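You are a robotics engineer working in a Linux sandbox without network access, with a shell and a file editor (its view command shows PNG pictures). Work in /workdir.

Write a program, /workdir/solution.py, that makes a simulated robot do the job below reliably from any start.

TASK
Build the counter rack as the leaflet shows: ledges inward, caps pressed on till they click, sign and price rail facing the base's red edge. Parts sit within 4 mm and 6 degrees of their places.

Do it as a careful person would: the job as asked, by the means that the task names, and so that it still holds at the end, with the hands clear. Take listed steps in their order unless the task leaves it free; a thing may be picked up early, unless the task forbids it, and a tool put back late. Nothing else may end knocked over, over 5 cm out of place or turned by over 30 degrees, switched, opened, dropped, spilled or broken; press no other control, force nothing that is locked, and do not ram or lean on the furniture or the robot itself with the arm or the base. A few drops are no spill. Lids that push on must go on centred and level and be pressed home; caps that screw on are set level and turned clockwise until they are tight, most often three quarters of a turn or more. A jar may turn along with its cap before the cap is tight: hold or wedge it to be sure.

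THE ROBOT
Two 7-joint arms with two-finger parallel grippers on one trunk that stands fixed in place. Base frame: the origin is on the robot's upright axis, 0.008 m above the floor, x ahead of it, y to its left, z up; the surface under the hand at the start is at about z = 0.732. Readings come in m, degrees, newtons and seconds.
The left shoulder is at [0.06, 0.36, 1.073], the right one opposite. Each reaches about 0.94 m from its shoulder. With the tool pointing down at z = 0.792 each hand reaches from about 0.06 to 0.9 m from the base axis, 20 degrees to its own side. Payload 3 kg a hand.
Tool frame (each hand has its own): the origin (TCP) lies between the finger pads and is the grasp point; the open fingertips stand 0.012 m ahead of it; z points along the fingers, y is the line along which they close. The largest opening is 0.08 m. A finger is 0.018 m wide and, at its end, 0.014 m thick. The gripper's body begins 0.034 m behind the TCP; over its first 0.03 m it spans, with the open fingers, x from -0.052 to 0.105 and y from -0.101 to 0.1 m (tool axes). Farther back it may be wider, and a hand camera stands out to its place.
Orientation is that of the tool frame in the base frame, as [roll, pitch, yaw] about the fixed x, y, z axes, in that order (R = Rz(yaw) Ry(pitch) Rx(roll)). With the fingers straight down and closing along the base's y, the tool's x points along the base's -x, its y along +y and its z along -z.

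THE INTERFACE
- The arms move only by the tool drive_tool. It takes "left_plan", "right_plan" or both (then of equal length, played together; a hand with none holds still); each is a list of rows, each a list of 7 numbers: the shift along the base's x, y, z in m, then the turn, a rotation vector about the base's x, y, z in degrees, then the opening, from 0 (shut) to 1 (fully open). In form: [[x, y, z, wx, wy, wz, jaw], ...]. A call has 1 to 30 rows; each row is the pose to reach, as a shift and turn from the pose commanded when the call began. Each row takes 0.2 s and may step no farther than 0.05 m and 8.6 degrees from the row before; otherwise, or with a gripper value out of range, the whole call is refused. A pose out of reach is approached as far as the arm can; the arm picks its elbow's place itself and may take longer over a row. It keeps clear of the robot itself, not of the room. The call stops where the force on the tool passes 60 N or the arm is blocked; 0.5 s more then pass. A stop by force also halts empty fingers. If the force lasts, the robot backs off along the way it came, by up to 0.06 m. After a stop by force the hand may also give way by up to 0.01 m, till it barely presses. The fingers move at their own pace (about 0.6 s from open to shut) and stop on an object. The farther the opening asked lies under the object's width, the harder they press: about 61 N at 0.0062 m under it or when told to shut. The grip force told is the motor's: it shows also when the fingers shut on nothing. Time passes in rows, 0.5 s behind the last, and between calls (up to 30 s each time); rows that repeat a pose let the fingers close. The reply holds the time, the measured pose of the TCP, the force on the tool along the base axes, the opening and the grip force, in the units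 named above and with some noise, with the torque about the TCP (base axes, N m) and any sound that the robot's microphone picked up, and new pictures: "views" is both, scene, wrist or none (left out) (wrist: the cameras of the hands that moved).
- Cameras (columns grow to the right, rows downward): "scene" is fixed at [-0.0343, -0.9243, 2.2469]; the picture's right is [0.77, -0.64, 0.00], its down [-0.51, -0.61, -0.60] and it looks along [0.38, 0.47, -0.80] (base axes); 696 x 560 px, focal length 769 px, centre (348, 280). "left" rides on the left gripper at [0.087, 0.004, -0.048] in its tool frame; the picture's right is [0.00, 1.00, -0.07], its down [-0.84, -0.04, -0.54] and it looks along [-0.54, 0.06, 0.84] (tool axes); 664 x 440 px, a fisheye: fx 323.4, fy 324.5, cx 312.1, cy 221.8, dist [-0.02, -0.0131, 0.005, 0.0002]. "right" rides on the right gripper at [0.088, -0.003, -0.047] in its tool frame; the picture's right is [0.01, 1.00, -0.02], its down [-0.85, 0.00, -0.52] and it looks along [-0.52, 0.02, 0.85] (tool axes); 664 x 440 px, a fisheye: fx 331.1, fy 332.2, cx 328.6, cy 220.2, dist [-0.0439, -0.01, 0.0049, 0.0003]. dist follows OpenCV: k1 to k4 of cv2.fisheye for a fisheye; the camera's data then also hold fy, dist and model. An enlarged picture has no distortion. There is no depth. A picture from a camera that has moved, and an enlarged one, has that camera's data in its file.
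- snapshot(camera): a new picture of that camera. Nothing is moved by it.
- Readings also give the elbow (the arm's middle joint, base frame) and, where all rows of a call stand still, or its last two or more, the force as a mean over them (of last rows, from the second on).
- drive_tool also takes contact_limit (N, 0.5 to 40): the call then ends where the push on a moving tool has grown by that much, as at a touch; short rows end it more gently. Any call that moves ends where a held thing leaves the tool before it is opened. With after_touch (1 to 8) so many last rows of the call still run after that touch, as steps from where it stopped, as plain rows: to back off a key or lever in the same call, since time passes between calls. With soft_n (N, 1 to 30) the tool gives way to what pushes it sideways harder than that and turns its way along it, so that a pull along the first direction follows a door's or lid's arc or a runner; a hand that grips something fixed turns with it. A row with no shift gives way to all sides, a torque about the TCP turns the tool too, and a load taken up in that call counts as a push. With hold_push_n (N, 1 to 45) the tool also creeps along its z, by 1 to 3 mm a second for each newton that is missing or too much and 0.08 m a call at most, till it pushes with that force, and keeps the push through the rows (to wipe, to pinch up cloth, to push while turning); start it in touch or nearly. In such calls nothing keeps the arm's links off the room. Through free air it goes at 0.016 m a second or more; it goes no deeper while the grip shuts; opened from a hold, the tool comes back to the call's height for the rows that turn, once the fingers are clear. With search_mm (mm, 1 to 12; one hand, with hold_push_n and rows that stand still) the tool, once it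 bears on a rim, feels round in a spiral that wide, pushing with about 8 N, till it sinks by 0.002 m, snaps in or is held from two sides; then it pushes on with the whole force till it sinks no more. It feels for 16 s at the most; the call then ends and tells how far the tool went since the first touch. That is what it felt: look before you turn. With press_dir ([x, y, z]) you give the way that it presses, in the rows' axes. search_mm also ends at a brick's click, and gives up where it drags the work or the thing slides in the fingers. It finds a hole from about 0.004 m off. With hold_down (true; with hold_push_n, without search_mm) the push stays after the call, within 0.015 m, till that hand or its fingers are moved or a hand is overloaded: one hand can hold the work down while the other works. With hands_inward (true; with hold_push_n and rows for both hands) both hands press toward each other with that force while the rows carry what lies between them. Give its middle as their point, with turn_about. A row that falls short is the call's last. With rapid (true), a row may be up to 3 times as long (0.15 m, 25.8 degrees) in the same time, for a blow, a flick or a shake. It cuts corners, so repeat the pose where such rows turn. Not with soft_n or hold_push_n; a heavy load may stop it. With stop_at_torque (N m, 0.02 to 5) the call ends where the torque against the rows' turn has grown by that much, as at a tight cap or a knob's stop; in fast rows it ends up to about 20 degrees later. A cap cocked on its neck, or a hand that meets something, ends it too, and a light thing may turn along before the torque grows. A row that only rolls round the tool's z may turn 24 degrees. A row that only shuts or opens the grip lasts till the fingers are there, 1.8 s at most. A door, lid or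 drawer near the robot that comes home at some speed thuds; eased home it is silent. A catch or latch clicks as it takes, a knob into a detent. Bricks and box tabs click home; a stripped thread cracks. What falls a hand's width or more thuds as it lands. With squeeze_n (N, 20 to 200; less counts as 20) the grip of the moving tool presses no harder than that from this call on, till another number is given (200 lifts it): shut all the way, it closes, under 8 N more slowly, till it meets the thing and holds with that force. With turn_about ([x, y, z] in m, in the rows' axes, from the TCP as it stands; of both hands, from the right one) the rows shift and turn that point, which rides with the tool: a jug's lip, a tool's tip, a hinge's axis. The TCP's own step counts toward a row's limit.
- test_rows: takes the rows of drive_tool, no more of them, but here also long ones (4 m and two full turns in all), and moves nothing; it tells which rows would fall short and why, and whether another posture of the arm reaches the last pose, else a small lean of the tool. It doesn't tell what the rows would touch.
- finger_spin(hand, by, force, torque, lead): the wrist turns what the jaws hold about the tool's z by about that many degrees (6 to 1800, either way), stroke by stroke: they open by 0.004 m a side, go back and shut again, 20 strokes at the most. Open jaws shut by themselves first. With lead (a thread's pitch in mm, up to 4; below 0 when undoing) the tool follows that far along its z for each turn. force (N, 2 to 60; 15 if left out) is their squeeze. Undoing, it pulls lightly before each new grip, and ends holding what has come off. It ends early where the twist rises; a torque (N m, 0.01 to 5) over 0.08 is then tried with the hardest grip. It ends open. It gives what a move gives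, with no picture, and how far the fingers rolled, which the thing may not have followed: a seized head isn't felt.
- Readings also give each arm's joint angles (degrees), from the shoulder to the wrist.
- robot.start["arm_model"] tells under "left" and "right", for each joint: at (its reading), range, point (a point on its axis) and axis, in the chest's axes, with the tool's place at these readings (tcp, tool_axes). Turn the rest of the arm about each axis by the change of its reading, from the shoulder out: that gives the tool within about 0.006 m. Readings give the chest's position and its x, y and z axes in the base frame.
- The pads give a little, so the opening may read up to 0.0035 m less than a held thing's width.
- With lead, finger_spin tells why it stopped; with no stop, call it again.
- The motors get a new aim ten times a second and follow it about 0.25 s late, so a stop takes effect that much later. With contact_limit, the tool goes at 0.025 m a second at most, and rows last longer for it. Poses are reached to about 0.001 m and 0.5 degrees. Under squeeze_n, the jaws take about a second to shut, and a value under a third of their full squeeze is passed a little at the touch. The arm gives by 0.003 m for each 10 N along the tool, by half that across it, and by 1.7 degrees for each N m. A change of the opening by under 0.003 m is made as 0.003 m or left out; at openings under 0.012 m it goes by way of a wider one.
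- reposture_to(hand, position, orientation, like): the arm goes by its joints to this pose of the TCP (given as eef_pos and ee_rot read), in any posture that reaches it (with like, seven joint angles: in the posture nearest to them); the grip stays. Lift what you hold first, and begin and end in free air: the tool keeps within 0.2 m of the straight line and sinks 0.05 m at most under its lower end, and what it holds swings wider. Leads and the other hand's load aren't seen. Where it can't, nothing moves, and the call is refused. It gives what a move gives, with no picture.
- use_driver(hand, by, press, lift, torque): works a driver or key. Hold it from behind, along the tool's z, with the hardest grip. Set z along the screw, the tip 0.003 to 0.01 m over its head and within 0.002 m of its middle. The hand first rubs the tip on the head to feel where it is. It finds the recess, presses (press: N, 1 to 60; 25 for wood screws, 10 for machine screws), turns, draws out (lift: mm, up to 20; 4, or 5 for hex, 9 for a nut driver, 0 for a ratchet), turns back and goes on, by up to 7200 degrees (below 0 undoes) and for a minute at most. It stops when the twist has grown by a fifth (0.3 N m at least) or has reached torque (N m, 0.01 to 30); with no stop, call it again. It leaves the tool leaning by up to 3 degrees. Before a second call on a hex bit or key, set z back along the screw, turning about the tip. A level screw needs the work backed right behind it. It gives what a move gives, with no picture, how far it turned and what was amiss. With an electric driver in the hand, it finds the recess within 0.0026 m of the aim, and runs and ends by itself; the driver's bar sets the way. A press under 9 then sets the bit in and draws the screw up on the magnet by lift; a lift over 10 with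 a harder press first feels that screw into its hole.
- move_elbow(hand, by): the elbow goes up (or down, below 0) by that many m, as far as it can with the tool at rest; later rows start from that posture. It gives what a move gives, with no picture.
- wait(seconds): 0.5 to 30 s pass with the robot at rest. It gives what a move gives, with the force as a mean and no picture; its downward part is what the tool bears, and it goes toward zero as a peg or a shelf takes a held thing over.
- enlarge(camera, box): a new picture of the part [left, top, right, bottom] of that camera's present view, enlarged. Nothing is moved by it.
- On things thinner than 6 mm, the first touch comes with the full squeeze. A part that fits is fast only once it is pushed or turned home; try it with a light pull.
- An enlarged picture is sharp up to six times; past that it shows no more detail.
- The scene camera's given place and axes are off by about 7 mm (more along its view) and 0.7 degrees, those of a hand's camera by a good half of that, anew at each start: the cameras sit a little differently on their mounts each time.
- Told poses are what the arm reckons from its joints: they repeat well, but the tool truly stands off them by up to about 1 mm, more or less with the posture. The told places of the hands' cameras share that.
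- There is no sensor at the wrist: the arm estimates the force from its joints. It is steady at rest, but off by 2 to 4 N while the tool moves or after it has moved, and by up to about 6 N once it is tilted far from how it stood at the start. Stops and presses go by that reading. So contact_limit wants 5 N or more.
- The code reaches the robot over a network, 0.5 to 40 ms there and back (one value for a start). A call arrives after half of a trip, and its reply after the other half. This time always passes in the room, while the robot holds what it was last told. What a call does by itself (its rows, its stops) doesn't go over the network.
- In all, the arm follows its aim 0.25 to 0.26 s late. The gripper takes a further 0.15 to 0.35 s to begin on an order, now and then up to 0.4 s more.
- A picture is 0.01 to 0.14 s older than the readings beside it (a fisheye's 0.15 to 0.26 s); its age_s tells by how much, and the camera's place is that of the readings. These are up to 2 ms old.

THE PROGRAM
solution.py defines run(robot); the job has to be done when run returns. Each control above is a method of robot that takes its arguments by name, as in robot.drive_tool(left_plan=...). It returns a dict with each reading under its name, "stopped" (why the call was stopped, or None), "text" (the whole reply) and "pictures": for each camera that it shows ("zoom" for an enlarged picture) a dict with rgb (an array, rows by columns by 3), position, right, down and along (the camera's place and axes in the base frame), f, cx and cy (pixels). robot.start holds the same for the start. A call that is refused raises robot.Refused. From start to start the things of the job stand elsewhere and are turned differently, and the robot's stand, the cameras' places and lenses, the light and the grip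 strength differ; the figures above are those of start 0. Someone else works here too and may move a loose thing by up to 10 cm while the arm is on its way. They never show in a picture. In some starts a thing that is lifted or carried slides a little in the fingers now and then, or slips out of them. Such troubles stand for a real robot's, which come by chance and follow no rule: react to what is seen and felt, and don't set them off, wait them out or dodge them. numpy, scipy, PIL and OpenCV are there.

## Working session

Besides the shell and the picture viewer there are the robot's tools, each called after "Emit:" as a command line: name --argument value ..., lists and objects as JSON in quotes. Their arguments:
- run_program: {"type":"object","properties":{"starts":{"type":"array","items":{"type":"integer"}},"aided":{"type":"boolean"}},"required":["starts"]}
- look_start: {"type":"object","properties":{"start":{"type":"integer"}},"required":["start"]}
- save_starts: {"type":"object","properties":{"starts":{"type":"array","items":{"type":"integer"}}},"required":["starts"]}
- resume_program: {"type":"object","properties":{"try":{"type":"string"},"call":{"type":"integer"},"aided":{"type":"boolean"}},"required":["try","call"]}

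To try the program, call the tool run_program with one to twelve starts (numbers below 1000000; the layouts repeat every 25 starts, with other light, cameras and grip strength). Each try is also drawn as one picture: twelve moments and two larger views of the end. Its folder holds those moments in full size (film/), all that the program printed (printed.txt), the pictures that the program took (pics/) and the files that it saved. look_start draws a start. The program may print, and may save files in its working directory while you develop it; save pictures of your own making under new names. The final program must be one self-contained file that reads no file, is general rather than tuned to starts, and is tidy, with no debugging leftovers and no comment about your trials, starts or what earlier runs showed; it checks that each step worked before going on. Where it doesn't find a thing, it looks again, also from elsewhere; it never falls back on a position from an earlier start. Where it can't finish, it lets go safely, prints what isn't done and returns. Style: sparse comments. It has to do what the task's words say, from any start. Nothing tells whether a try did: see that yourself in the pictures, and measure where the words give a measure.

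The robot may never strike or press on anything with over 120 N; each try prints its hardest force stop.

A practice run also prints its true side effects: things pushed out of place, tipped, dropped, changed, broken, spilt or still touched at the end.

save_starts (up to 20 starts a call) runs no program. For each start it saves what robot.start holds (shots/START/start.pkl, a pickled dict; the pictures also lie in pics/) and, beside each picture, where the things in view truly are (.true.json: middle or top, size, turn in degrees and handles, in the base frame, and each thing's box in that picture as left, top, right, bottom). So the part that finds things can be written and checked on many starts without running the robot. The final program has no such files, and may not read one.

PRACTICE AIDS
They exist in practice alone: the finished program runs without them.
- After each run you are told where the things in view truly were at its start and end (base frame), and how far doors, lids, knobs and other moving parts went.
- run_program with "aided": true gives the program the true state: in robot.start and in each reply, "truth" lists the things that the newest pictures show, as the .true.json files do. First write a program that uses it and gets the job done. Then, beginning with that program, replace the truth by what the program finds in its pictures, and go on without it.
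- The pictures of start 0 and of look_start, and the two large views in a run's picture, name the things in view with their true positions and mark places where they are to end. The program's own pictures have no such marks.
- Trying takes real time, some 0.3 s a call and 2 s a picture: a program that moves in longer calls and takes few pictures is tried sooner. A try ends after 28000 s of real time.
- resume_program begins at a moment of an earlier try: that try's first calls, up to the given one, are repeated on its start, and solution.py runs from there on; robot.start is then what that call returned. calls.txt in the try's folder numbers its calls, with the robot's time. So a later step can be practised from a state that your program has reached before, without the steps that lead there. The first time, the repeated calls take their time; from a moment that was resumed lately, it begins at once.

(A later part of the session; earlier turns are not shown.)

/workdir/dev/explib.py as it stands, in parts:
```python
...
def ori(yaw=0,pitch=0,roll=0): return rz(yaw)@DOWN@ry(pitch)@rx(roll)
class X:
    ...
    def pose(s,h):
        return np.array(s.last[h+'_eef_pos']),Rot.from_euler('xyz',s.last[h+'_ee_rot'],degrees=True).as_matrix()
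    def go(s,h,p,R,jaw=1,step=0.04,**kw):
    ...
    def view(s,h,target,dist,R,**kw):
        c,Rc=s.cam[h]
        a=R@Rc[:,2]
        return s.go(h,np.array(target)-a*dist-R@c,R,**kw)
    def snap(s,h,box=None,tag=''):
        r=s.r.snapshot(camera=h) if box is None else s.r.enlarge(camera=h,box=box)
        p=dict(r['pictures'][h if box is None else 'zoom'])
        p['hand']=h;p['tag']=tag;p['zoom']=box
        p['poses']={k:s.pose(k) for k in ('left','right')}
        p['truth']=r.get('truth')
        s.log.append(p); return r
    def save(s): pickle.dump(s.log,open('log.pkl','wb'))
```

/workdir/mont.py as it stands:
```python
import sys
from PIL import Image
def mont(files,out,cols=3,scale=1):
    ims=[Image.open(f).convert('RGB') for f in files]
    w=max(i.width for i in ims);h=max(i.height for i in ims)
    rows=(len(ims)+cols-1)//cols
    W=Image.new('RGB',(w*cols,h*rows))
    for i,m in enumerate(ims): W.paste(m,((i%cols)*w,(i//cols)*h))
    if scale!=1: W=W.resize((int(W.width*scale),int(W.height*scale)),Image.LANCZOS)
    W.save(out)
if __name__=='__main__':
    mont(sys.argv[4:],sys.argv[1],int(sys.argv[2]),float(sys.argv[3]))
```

```bash
cd /workdir; R=$(ls -d runs/*|tail -1); cut -c1-300 $R/printed.txt; F=($R/pics/*zoom*.png); python3 mont.py pics/m1.png 3 1 ${F[@]:0:6}; python3 mont.py pics/m2.png 2 1.4 ${F[@]:6:2}
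```

```text
left [0.45 0.35 1.1 ] err [-0.2 -0.1 -1.2] [-0.1 -0.1 -0. ] [3.6, -29.3, -1.9, 143.6, -0.9, 65.5, 2.3] [2.2, 3.1, -2.5]
right [ 0.8185 -0.3122  1.0222] err [-0.1  0.3  1.7] [0.1 0.  0. ] [3.0, 44.3, 0.9, 59.4, -0.5, 76.3, 3.8] [-0.1, -0.7, -1.2]
right [ 0.8286 -0.3254  1.0222] err [ 0.4 -0.1  0.1] [-0.22  0.01  0.  ] [-2.5, 47.9, 9.4, 53.9, -7.3, 78.7, -54.7] [1.3, -0.9, -0.1]
right [ 0.8451 -0.3232  1.0222] err [-0.1 -0.4 -0.4] [-0.05  0.09  0.2 ] [-3.8, 57.2, 16.7, 38.4, -14.0, 85.7, -113.7] [0.3, -2.0, -1.4]
right [ 0.8249 -0.2968  1.0222] err [-0.3  0.1 -0.5] [-0.05  0.09 -0.3 ] [8.9, 47.0, -7.5, 55.3, 5.6, 78.1, 62.8] [0.0, -0.3, -0.4]
right [ 0.8414 -0.2946  1.0222] err [ 0.  -0.4 -0.5] [ 0.  0. -0.] [15.2, 56.9, -25.7, 40.8, 21.4, 85.4, 118.7] [0.1, -2.6, 0.5]
right [ 0.7067 -0.3119  1.026 ] err [-0.7 -0.1 -0.4] [-0.35 -0.2  -0.  ] [18.1, 10.2, -14.0, 124.4, -1.3, 15.5, 6.0] [-0.2, -0.6, 0.1]
dict_keys(['stopped', 'text', 'taken', 'pictures']) taken 2.36 times; it has an f, cx and cy of its own {'position': array([ 0.6052, -0.3092,  1.0225]), 'right': array([ 0.0063,  1.    , -0.0052]), 'down': array([0.4696, 0.0017, 0.8829]), 'along': array([ 0.8829, -0.0079, -0.4695]), 'f': 785.1, 'cx'
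right [ 0.55 -0.2   1.05] err [-0.1 -0.2 -0.1] [-0.1 -0.4 -0.2] [25.9, -4.4, -7.6, 127.0, -1.0, 57.0, 19.0] [-0.9, -3.6, 0.2]
left [0.5 0.3 1.1] err [ 0.4  0.5 -0.2] [-0.2  -0.21 -0.06] [53.2, -27.7, -60.4, 138.6, 38.1, 65.7, -112.6] [-0.5, -0.7, -5.7]
left [0.5075 0.1267 1.1317] err [ 0.3 -0.6  0.5] [-0.   -0.11 -0.03] [64.2, -22.1, -47.0, 137.0, 52.7, 51.5, -105.2] [-1.2, 0.3, -3.1]
right [ 0.55 -0.2   1.05] err [0.1 0.  0.3] [-0.3  0.1 -0. ] [21.8, -4.1, -3.6, 126.5, -0.6, 57.7, 108.5] [1.8, -0.7, 0.7]
```

View /workdir/pics/m1.png

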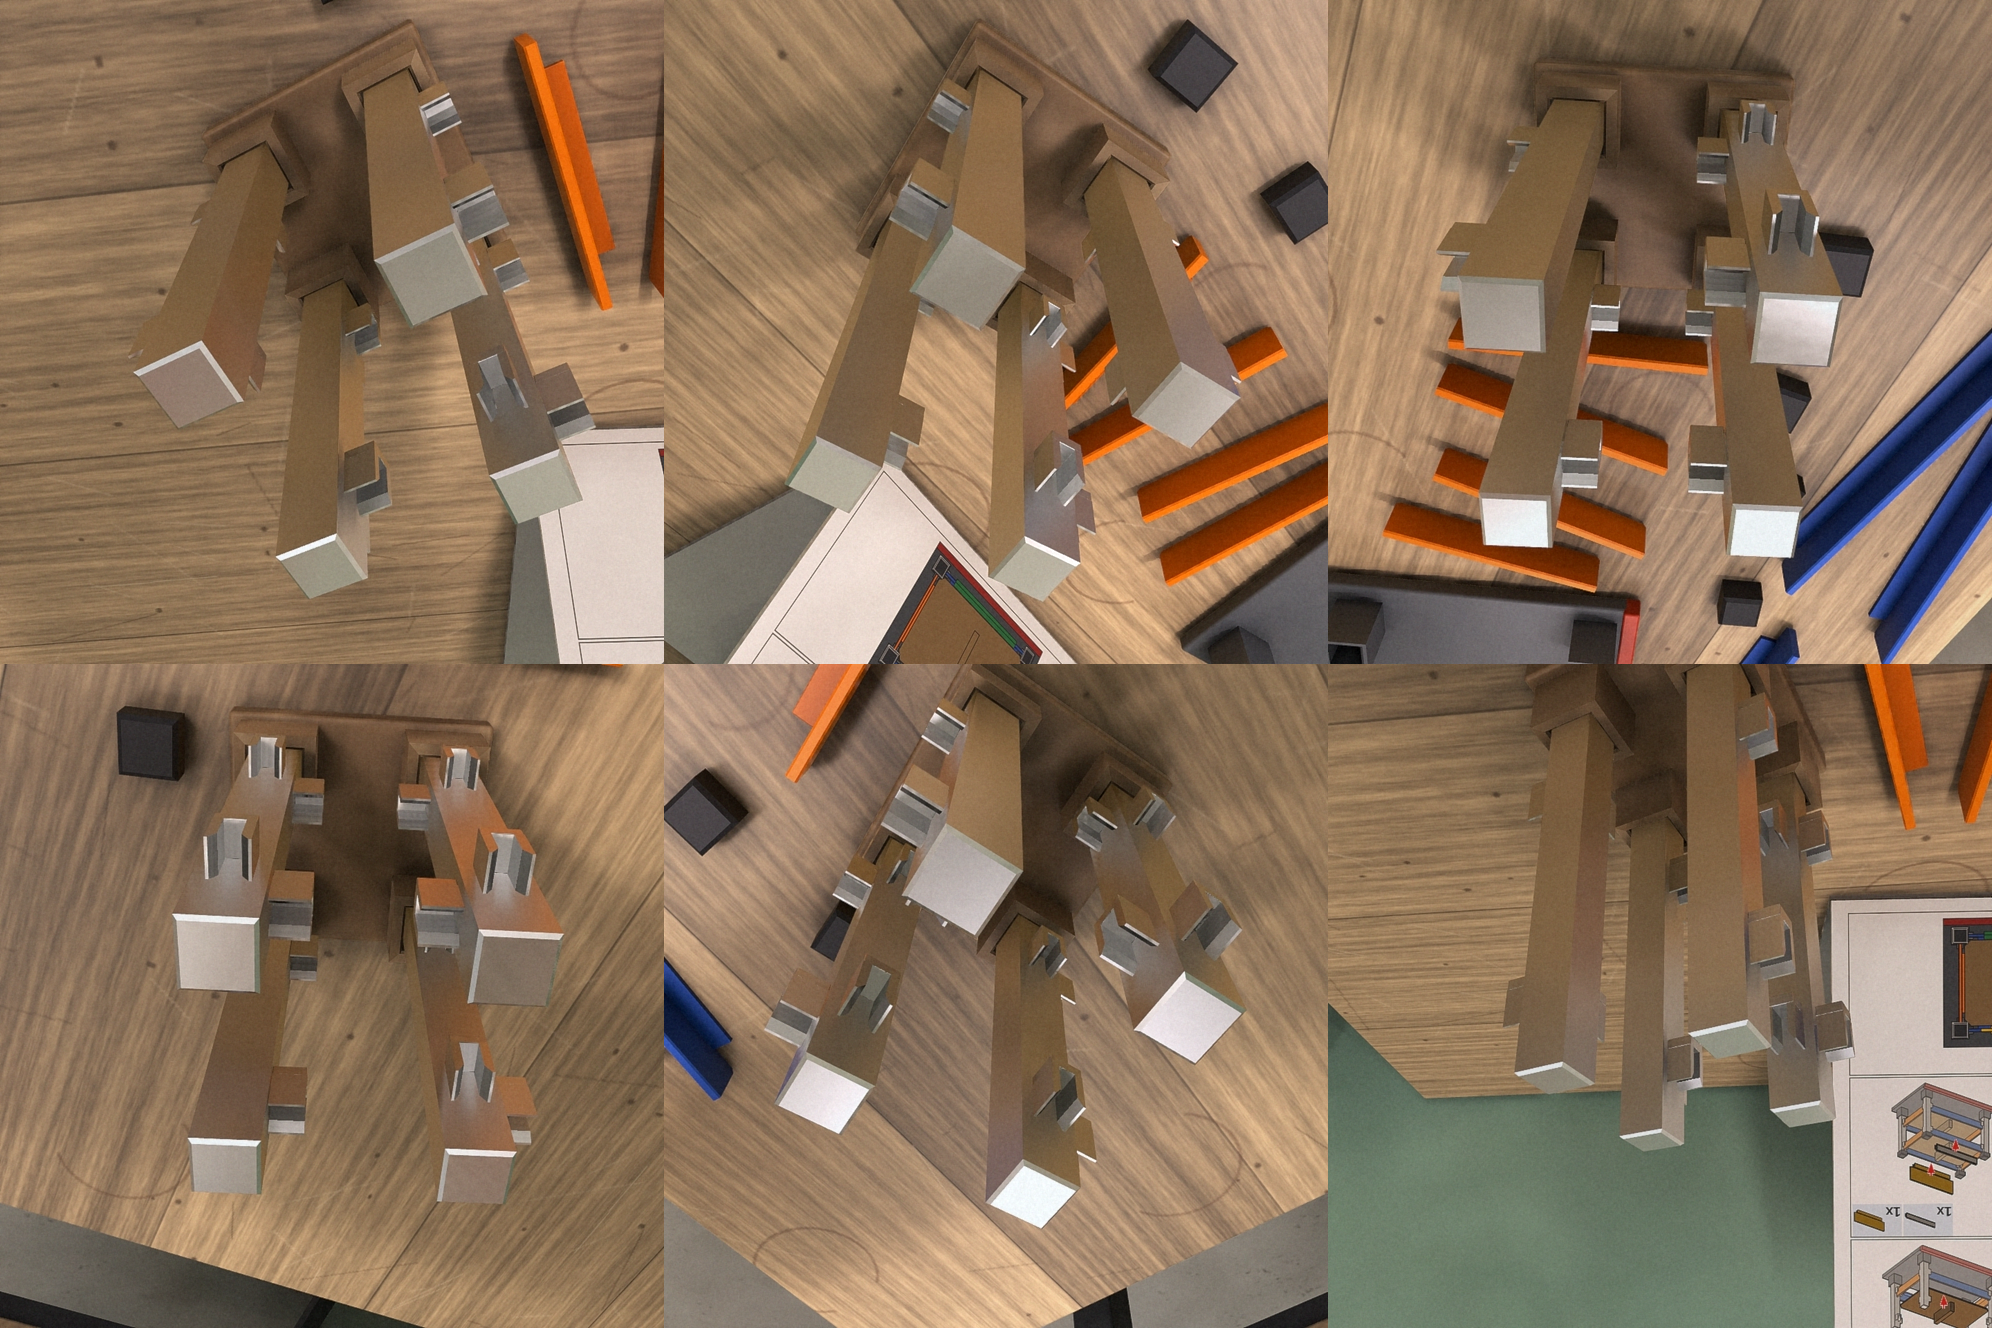

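View /workdir/pics/m2.png

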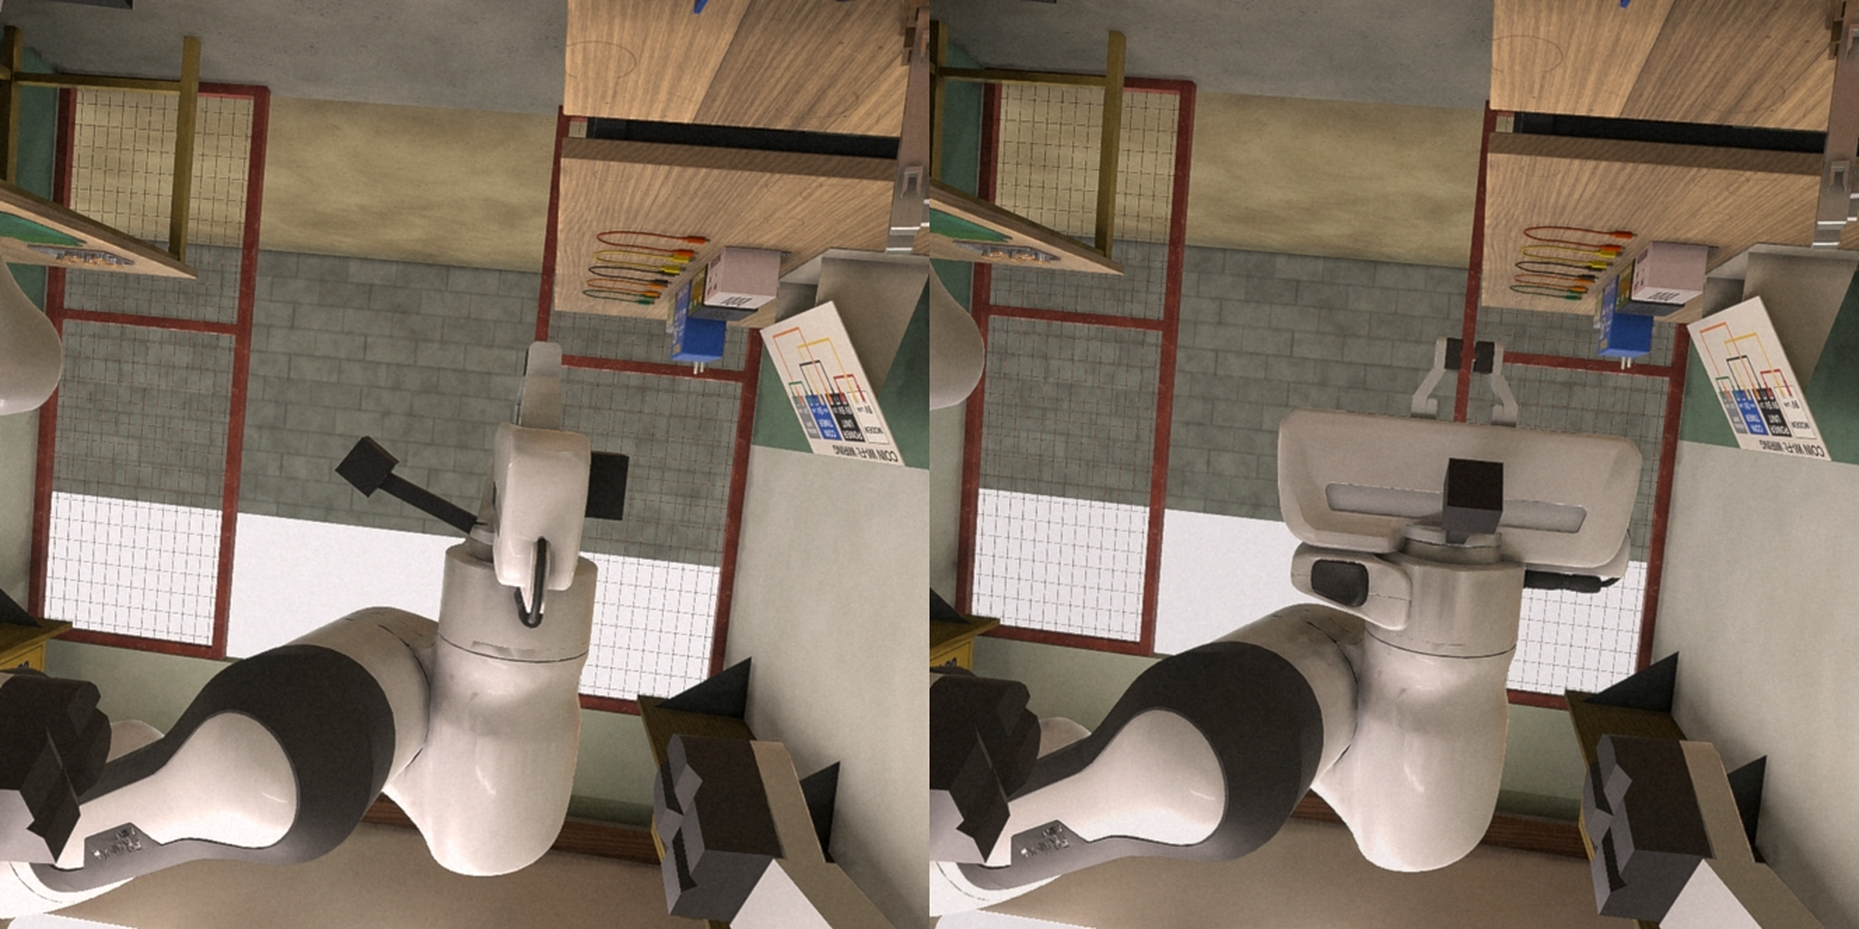

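```bash
cd /workdir; cat > dev/e2.py <<'E'
def run(robot):
    x=X(robot)
    def look(h,P,d,R,boxes,tag):
        x.view(h,P,d,R)
        x.last=robot.wait(seconds=0.5)
        print('   after wait',np.round((x.pose(h)[0]-x.cmd[h][0])*1e3,1))
        for b in boxes:
            t=time.time();r=x.snap(h,b,tag)
            p=x.log[-1];print(tag,b,p['rgb'].shape,p['f'],p['cx'],p['cy'],p['along'],round(time.time()-t,2))
    x.go('left',[0.5,0.4,1.1],ori())
    Z=[182,70,482,370]; Z2=[232,120,432,320]
    P=[0.68,-0.1,0.746]
    for o in [(0,0,0),(0,25,0),(90,25,0),(-90,25,0),(0,-15,0),(0,15,25),(0,15,-25),(150,10,0)]:
        look('right',P,0.33,ori(*o),[None,Z],'cal')
    look('right',[0.756,0.088,0.76],0.3,ori(22,15),[None,Z,[0,0,664,440],[0,0,200,200],[112,0,552,440],[232,0,432,100],[300,190,360,250]],'base')
    look('right',[0.73,-0.04,0.78],0.16,ori(22,20),[Z2],'socket')
    look('right',[0.73,-0.04,0.78],0.2,ori(60,-20),[Z2],'socket')
    look('right',[0.62,0.0,0.76],0.2,ori(0,20),[None,Z],'long')
    look('right',[0.63,-0.09,0.76],0.2,ori(100,-30),[Z2],'long')
    look('right',[0.80,-0.1,0.76],0.22,ori(10,10),[Z],'short')
    look('right',[0.77,-0.1,0.76],0.22,ori(10,-30),[Z2],'short')
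    x.go('right',[0.55,-0.35,1.05],ori())
    P=[0.64,0.25,0.746]
    for o in [(0,0,0),(0,25,0),(90,25,0),(-90,25,0),(0,-15,0),(0,15,25),(0,15,-25)]:
        look('left',P,0.33,ori(*o),[None,Z],'cal')
    look('left',[0.641,0.312,0.76],0.25,ori(0,20),[None,Z],'board')
    look('left',[0.641,0.312,0.76],0.25,ori(60,-20),[Z],'board')
    look('left',[0.91,0.385,0.79],0.25,ori(-20,-15),[None,Z],'sign')
    look('left',[0.89,0.32,0.79],0.2,ori(60,-25),[Z,Z2],'sign')
    x.save()
E
cat dev/explib.py dev/e2.py > solution.py
```

```text
(no output)
```

Emit:
run_program --starts '[1]' --aided true

```text
start 1: the program ran to its end; ended at 105 s after 105 calls; force stops 0; side effects: none; picture: runs/005_start1/film.png
truly, at the start (base frame, m): shelf board middle [0.671, 0.491, 0.763], turned 7.0 degrees; yellow header sign middle [0.936, 0.374, 0.796], turned 70.0 degrees; green price rail middle [0.89, 0.391, 0.777], turned 70.0 degrees; shelf board middle [0.641, 0.312, 0.763], turned 6.0 degrees; counter rack base middle [0.756, 0.088, 0.767], turned -68.0 degrees; long beam middle [0.624, 0.005, 0.758], turned -85.0 degrees; long beam middle [0.556, 0.02, 0.758], turned -85.0 degrees; short beam middle [0.815, -0.075, 0.758], turned 9.0 degrees; short beam middle [0.805, -0.118, 0.758], turned 2.0 degrees; short beam middle [0.823, -0.171, 0.758], turned 5.0 degrees; long beam middle [0.661, -0.244, 0.758], turned -93.0 degrees; long beam middle [0.606, -0.217, 0.758], turned -77.0 degrees; short beam middle [0.83, -0.216, 0.758], turned 23.0 degrees; rack post middle [0.846, -0.262, 0.843], turned 117.0 degrees; rack post middle [0.799, -0.286, 0.843], turned 27.0 degrees; rack post middle [0.881, -0.311, 0.843], turned 27.0 degrees
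truly, at the end (base frame, m): shelf board middle [0.671, 0.491, 0.763], turned 7.0 degrees; yellow header sign middle [0.936, 0.374, 0.796], turned 70.0 degrees; green price rail middle [0.89, 0.391, 0.777], turned 70.0 degrees; shelf board middle [0.641, 0.312, 0.763], turned 6.0 degrees; counter rack base middle [0.756, 0.088, 0.767], turned -68.0 degrees; long beam middle [0.624, 0.005, 0.758], turned -85.0 degrees; long beam middle [0.556, 0.02, 0.758], turned -85.0 degrees; short beam middle [0.815, -0.075, 0.758], turned 9.0 degrees; short beam middle [0.805, -0.118, 0.758], turned 2.0 degrees; short beam middle [0.823, -0.171, 0.758], turned 5.0 degrees; long beam middle [0.661, -0.244, 0.758], turned -93.0 degrees; long beam middle [0.606, -0.217, 0.758], turned -77.0 degrees; short beam middle [0.83, -0.216, 0.758], turned 23.0 degrees; rack post middle [0.846, -0.262, 0.843], turned 117.0 degrees; rack post middle [0.799, -0.286, 0.843], turned 27.0 degrees; rack post middle [0.881, -0.311, 0.843], turned 27.0 degrees
9] 0.61
left [0.6289 0.2509 0.9847] err [ 0.1 -0.2  0.3] [-0.2  -0.09 -0.04] [6.2, 15.3, 12.0, 111.8, -29.8, 64.7, -56.4] [-0.5, 3.2, -2.0]
   after wait [-0.1  0.   0. ]
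cal None (440, 664, 3) 316.3 336.2 209.8 [ 0.014  -0.1919 -0.9814] 0.63
cal [182, 70, 482, 370] (664, 664, 3) 581.9 343.1 305.2 [ 0.014  -0.1919 -0.9814] 0.6
left [0.4859 0.2389 0.9283] err [0.3 0.5 0.2] [-0.1  -0.3   0.17] [3.2, -7.6, 12.7, 157.1, -9.2, 15.7, 24.7] [1.2, 1.6, -1.1]
   after wait [0.2 0.3 0.1]
cal None (440, 664, 3) 316.3 336.2 209.8 [ 0.7804  0.0152 -0.6251] 0.73
cal [182, 70, 482, 370] (664, 664, 3) 581.9 343.1 305.2 [ 0.7804  0.0152 -0.6251] 0.58
left [0.5937 0.3312 0.9659] err [0.5 0.2 0.3] [-0.19  0.   -0.15] [-1.0, 14.0, -3.7, 115.7, 26.4, 69.7, -15.1] [-0.1, 0.4, -4.3]
   after wait [0.1 0.1 0.4]
cal None (440, 664, 3) 316.3 336.2 209.8 [ 0.3783 -0.3285 -0.8654] 0.65
cal [182, 70, 482, 370] (664, 664, 3) 581.9 343.1 305.2 [ 0.3783 -0.3285 -0.8654] 0.6
left [0.5913 0.1487 0.9568] err [ 0.3 -0.1 -0.4] [-0.1  -0.2  -0.07] [26.0, 25.1, 1.1, 99.3, -16.4, 80.4, 30.0] [0.6, 0.7, -0.9]
   after wait [ 0.3  0.  -0.4]
cal None (440, 664, 3) 316.3 336.2 209.8 [ 0.3851  0.3546 -0.852 ] 0.63
cal [182, 70, 482, 370] (664, 664, 3) 581.9 343.1 305.2 [ 0.3851  0.3546 -0.852 ] 0.63
left [0.6416 0.3022 0.9208] err [0.  0.9 0.1] [-0.19 -0.1  -0.13] [5.9, 27.3, -1.1, 100.5, 2.5, 72.0, 3.6] [2.2, -0.5, -0.1]
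   after wait [-0.1  1.3 -0.2]
board None (440, 664, 3) 316.3 336.2 209.8 [ 0.2794  0.0166 -0.96  ] 0.63
board [182, 70, 482, 370] (664, 664, 3) 581.9 343.1 305.2 [ 0.2794  0.0166 -0.96  ] 0.6
left [0.598  0.2179 0.8836] err [0.1 0.9 0.1] [-0.14 -0.24 -0.2 ] [34.8, 17.7, -17.3, 128.2, -26.8, 33.3, 100.7] [-0.2, -0.4, -0.6]
   after wait [0.2 1.3 0.2]
board [182, 70, 482, 370] (664, 664, 3) 581.9 343.1 305.2 [ 0.4079  0.7228 -0.5579] 0.65
left [0.8204 0.4072 0.9221] err [ 0.6 -1.1  0.1] [-0.09  0.03  0.07] [-16.2, 41.6, 14.9, 85.1, -4.9, 40.8, -22.8] [-0.2, 1.6, -0.9]
   after wait [ 0.6 -0.9 -0. ]
sign None (440, 664, 3) 316.3 336.2 209.8 [ 0.7364 -0.2514 -0.6281] 0.83
sign [182, 70, 482, 370] (664, 664, 3) 581.9 343.1 305.2 [ 0.7364 -0.2514 -0.6281] 0.6
left [0.8631 0.2553 0.88  ] err [ 0.5 -0.3 -0.1] [0.  0.  0.2] [22.4, 61.2, -19.0, 57.2, -8.9, 56.2, 78.7] [-0.2, -0.2, -2.3]
   after wait [ 0.6 -0.7  0.3]
sign [182, 70, 482, 370] (664, 664, 3) 581.9 343.1 305.2 [ 0.4262  0.765  -0.4828] 0.73
sign [232, 120, 432, 320] (664, 664, 3) 970.8 346.8 295.9 [ 0.4262  0.765  -0.4828] 0.61
```

```bash
cd /workdir; R=$(ls -d runs/*|tail -1); grep -v "^cal" $R/printed.txt | cut -c1-130 | head -45; F=($R/pics/*zoom*.png); python3 mont.py pics/m1.png 4 .75 ${F[@]:8:12}; python3 mont.py pics/m2.png 3 1 ${F[@]:27:6}
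```

```text
left [0.5 0.4 1.1] err [-0.5  0.2 -0.1] [-0.1 -0.2 -0.1] [0.6, -19.8, -5.4, 135.3, -1.9, 64.3, -3.8] [2.4, 2.9, -2.3]
right [ 0.5951 -0.1016  0.9788] err [-0.1 -0.8  0.1] [-0. -0.  0.] [15.9, 13.7, 10.3, 115.1, -3.1, 51.4, 27.9] [1.5, -0.6, 0.3]
   after wait [-0.1 -0.8  0.1]
right [ 0.7014 -0.1016  0.9929] err [-0.5  0.5  0.3] [ 0.18 -0.3   0.02] [14.5, 51.7, 9.7, 49.3, 1.6, 102.4, 22.1] [1.8, -3.1, -1.
   after wait [-0.5  0.3  0.3]
right [ 0.6816 -0.0786  0.9929] err [-0.4  0.2  0.4] [0.1  0.09 0.06] [19.6, 37.0, 14.9, 76.8, -29.9, 83.0, -49.5] [1.6, -1.2, -1.
   after wait [-0.4  0.3  0.3]
right [ 0.6784 -0.1214  0.9929] err [-0.6 -0.2  0.8] [ 0.1   0.18 -0.32] [16.4, 21.2, -0.2, 104.1, 31.4, 51.7, 87.5] [0.9, -1.9, -
   after wait [-0.5 -0.4  0.6]
right [ 0.5377 -0.1016  0.9488] err [-0.7  0.4  0.4] [ 0.1  -0.2   0.03] [25.7, 4.7, 3.1, 136.7, -17.1, 26.2, 43.3] [0.6, -1.4, 1.
   after wait [-0.6  0.3  0.3]
right [ 0.6527 -0.0031  0.9724] err [-0.3  0.1  0.4] [ 0.  -0.2  0.1] [33.6, 55.6, 3.3, 45.3, -15.1, 105.2, 32.2] [1.0, -0.7, -0.1
   after wait [-0.4  0.4  0.2]
right [ 0.6524 -0.1998  0.9711] err [0.1 0.4 0.9] [-0.1  -0.4  -0.17] [-1.6, 23.2, 10.8, 102.7, 24.7, 66.8, -0.1] [1.9, -2.1, -1.9
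   after wait [-0.4  0.   1. ]
right [ 0.7182 -0.1202  0.99  ] err [-0.1 -0.1  0.5] [-0.21  0.23  0.35] [0.3, 30.3, 25.7, 92.6, -25.1, 56.1, -114.6] [0.5, -2.0, 
   after wait [-0.   0.4  0.4]
SHORT ['time_s: 37.3', 'right hand out of reach, approached as far as the arm can: row 10 (row 10: the arm is stretched; short by 
right [0.7445 0.0815 0.9781] err [-11.9 -86.6   6. ] [ 2.81 -0.38 55.43] [27.4, 66.5, 11.1, 24.7, -18.3, 99.2, -46.2] [2.9, -1.5, 
   after wait [ 0.  -0.5  0.1]
base None (440, 664, 3) 332.8 337.4 227.0 [ 0.0512  0.3213 -0.9456] 0.71
base [182, 70, 482, 370] (664, 664, 3) 634.1 345.7 349.7 [ 0.0512  0.3213 -0.9456] 0.66
base [0, 0, 664, 440] (664, 664, 3) 154.8 331.8 331.8 [ 0.0512  0.3213 -0.9456] 0.64
base [0, 0, 200, 200] (664, 664, 3) 322.5 691.5 691.5 [ 0.0512  0.3213 -0.9456] 0.69
base [112, 0, 552, 440] (664, 664, 3) 345.1 343.9 347.4 [ 0.0512  0.3213 -0.9456] 0.72
base [232, 0, 432, 100] (664, 664, 3) 901.3 351.4 888.4 [ 0.0512  0.3213 -0.9456] 0.65
base [300, 190, 360, 250] (664, 664, 3) 2477.0 387.2 384.4 [ 0.0512  0.3213 -0.9456] 0.57
SHORT ['time_s: 39.5', 'right hand out of reach, approached as far as the arm can: row 1 (row 1: the arm is stretched; short by 0.
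right [ 0.7628 -0.0292  0.8614] err [-30.5  22.8 119.6] [ 6.64 -3.58 54.47] [27.5, 67.9, 11.2, 22.5, -18.5, 100.2, -45.7] [2.3, -1
   after wait [ 0.1 -0.1  0.2]
socket [232, 120, 432, 320] (664, 664, 3) 1036.4 350.8 356.4 [ 0.0561  0.3201 -0.9457] 0.66
right [ 0.7032 -0.0907  0.8892] err [0.3 0.7 0.1] [-0.21  0.23 -0.27] [-3.4, 36.1, 26.7, 105.2, -4.5, 27.1, -39.3] [-0.5, -0.7, 0.
   after wait [ 0.2  0.9 -0.1]
socket [232, 120, 432, 320] (664, 664, 3) 1036.4 350.8 356.4 [ 0.3983  0.6734 -0.6229] 0.66
right [ 0.6463 -0.0022  0.8805] err [ 1.  -0.5 -0.1] [-0.19  0.3   0.07] [21.3, 49.1, 10.9, 71.0, 1.6, 78.2, 29.2] [1.6, 0.2, 0.0]
   after wait [ 1.  -0.4  0.1]
long None (440, 664, 3) 332.8 337.4 227.0 [ 0.198  -0.0064 -0.9802] 0.66
long [182, 70, 482, 370] (664, 664, 3) 634.1 345.7 349.7 [ 0.198  -0.0064 -0.9802] 0.63
right [ 0.6452 -0.1639  0.8576] err [-0.1  1.  -0. ] [-0.08 -0.1  -0.25] [-28.7, 39.5, 44.1, 113.9, 6.2, 36.4, -96.5] [0.4, -1.6, 
   after wait [-0.1  0.8 -0. ]
long [232, 120, 432, 320] (664, 664, 3) 1036.4 350.8 356.4 [-0.1421  0.8688 -0.4743] 0.66
SHORT ['time_s: 57.8', 'right hand out of reach, approached as far as the arm can: row 13 (row 13: the arm is stretched; short by 
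right [ 0.798  -0.1025  0.9018] err [-7.5 -4.  -2.4] [ 1.33 -1.05  3.42] [16.6, 68.6, 6.1, 32.9, -3.8, 87.2, 6.2] [0.5, -0.1, -1.4
   after wait [0.1 0.1 0.1]
short [182, 70, 482, 370] (664, 664, 3) 634.1 345.7 349.7 [ 0.3785  0.1038 -0.9198] 0.68
```

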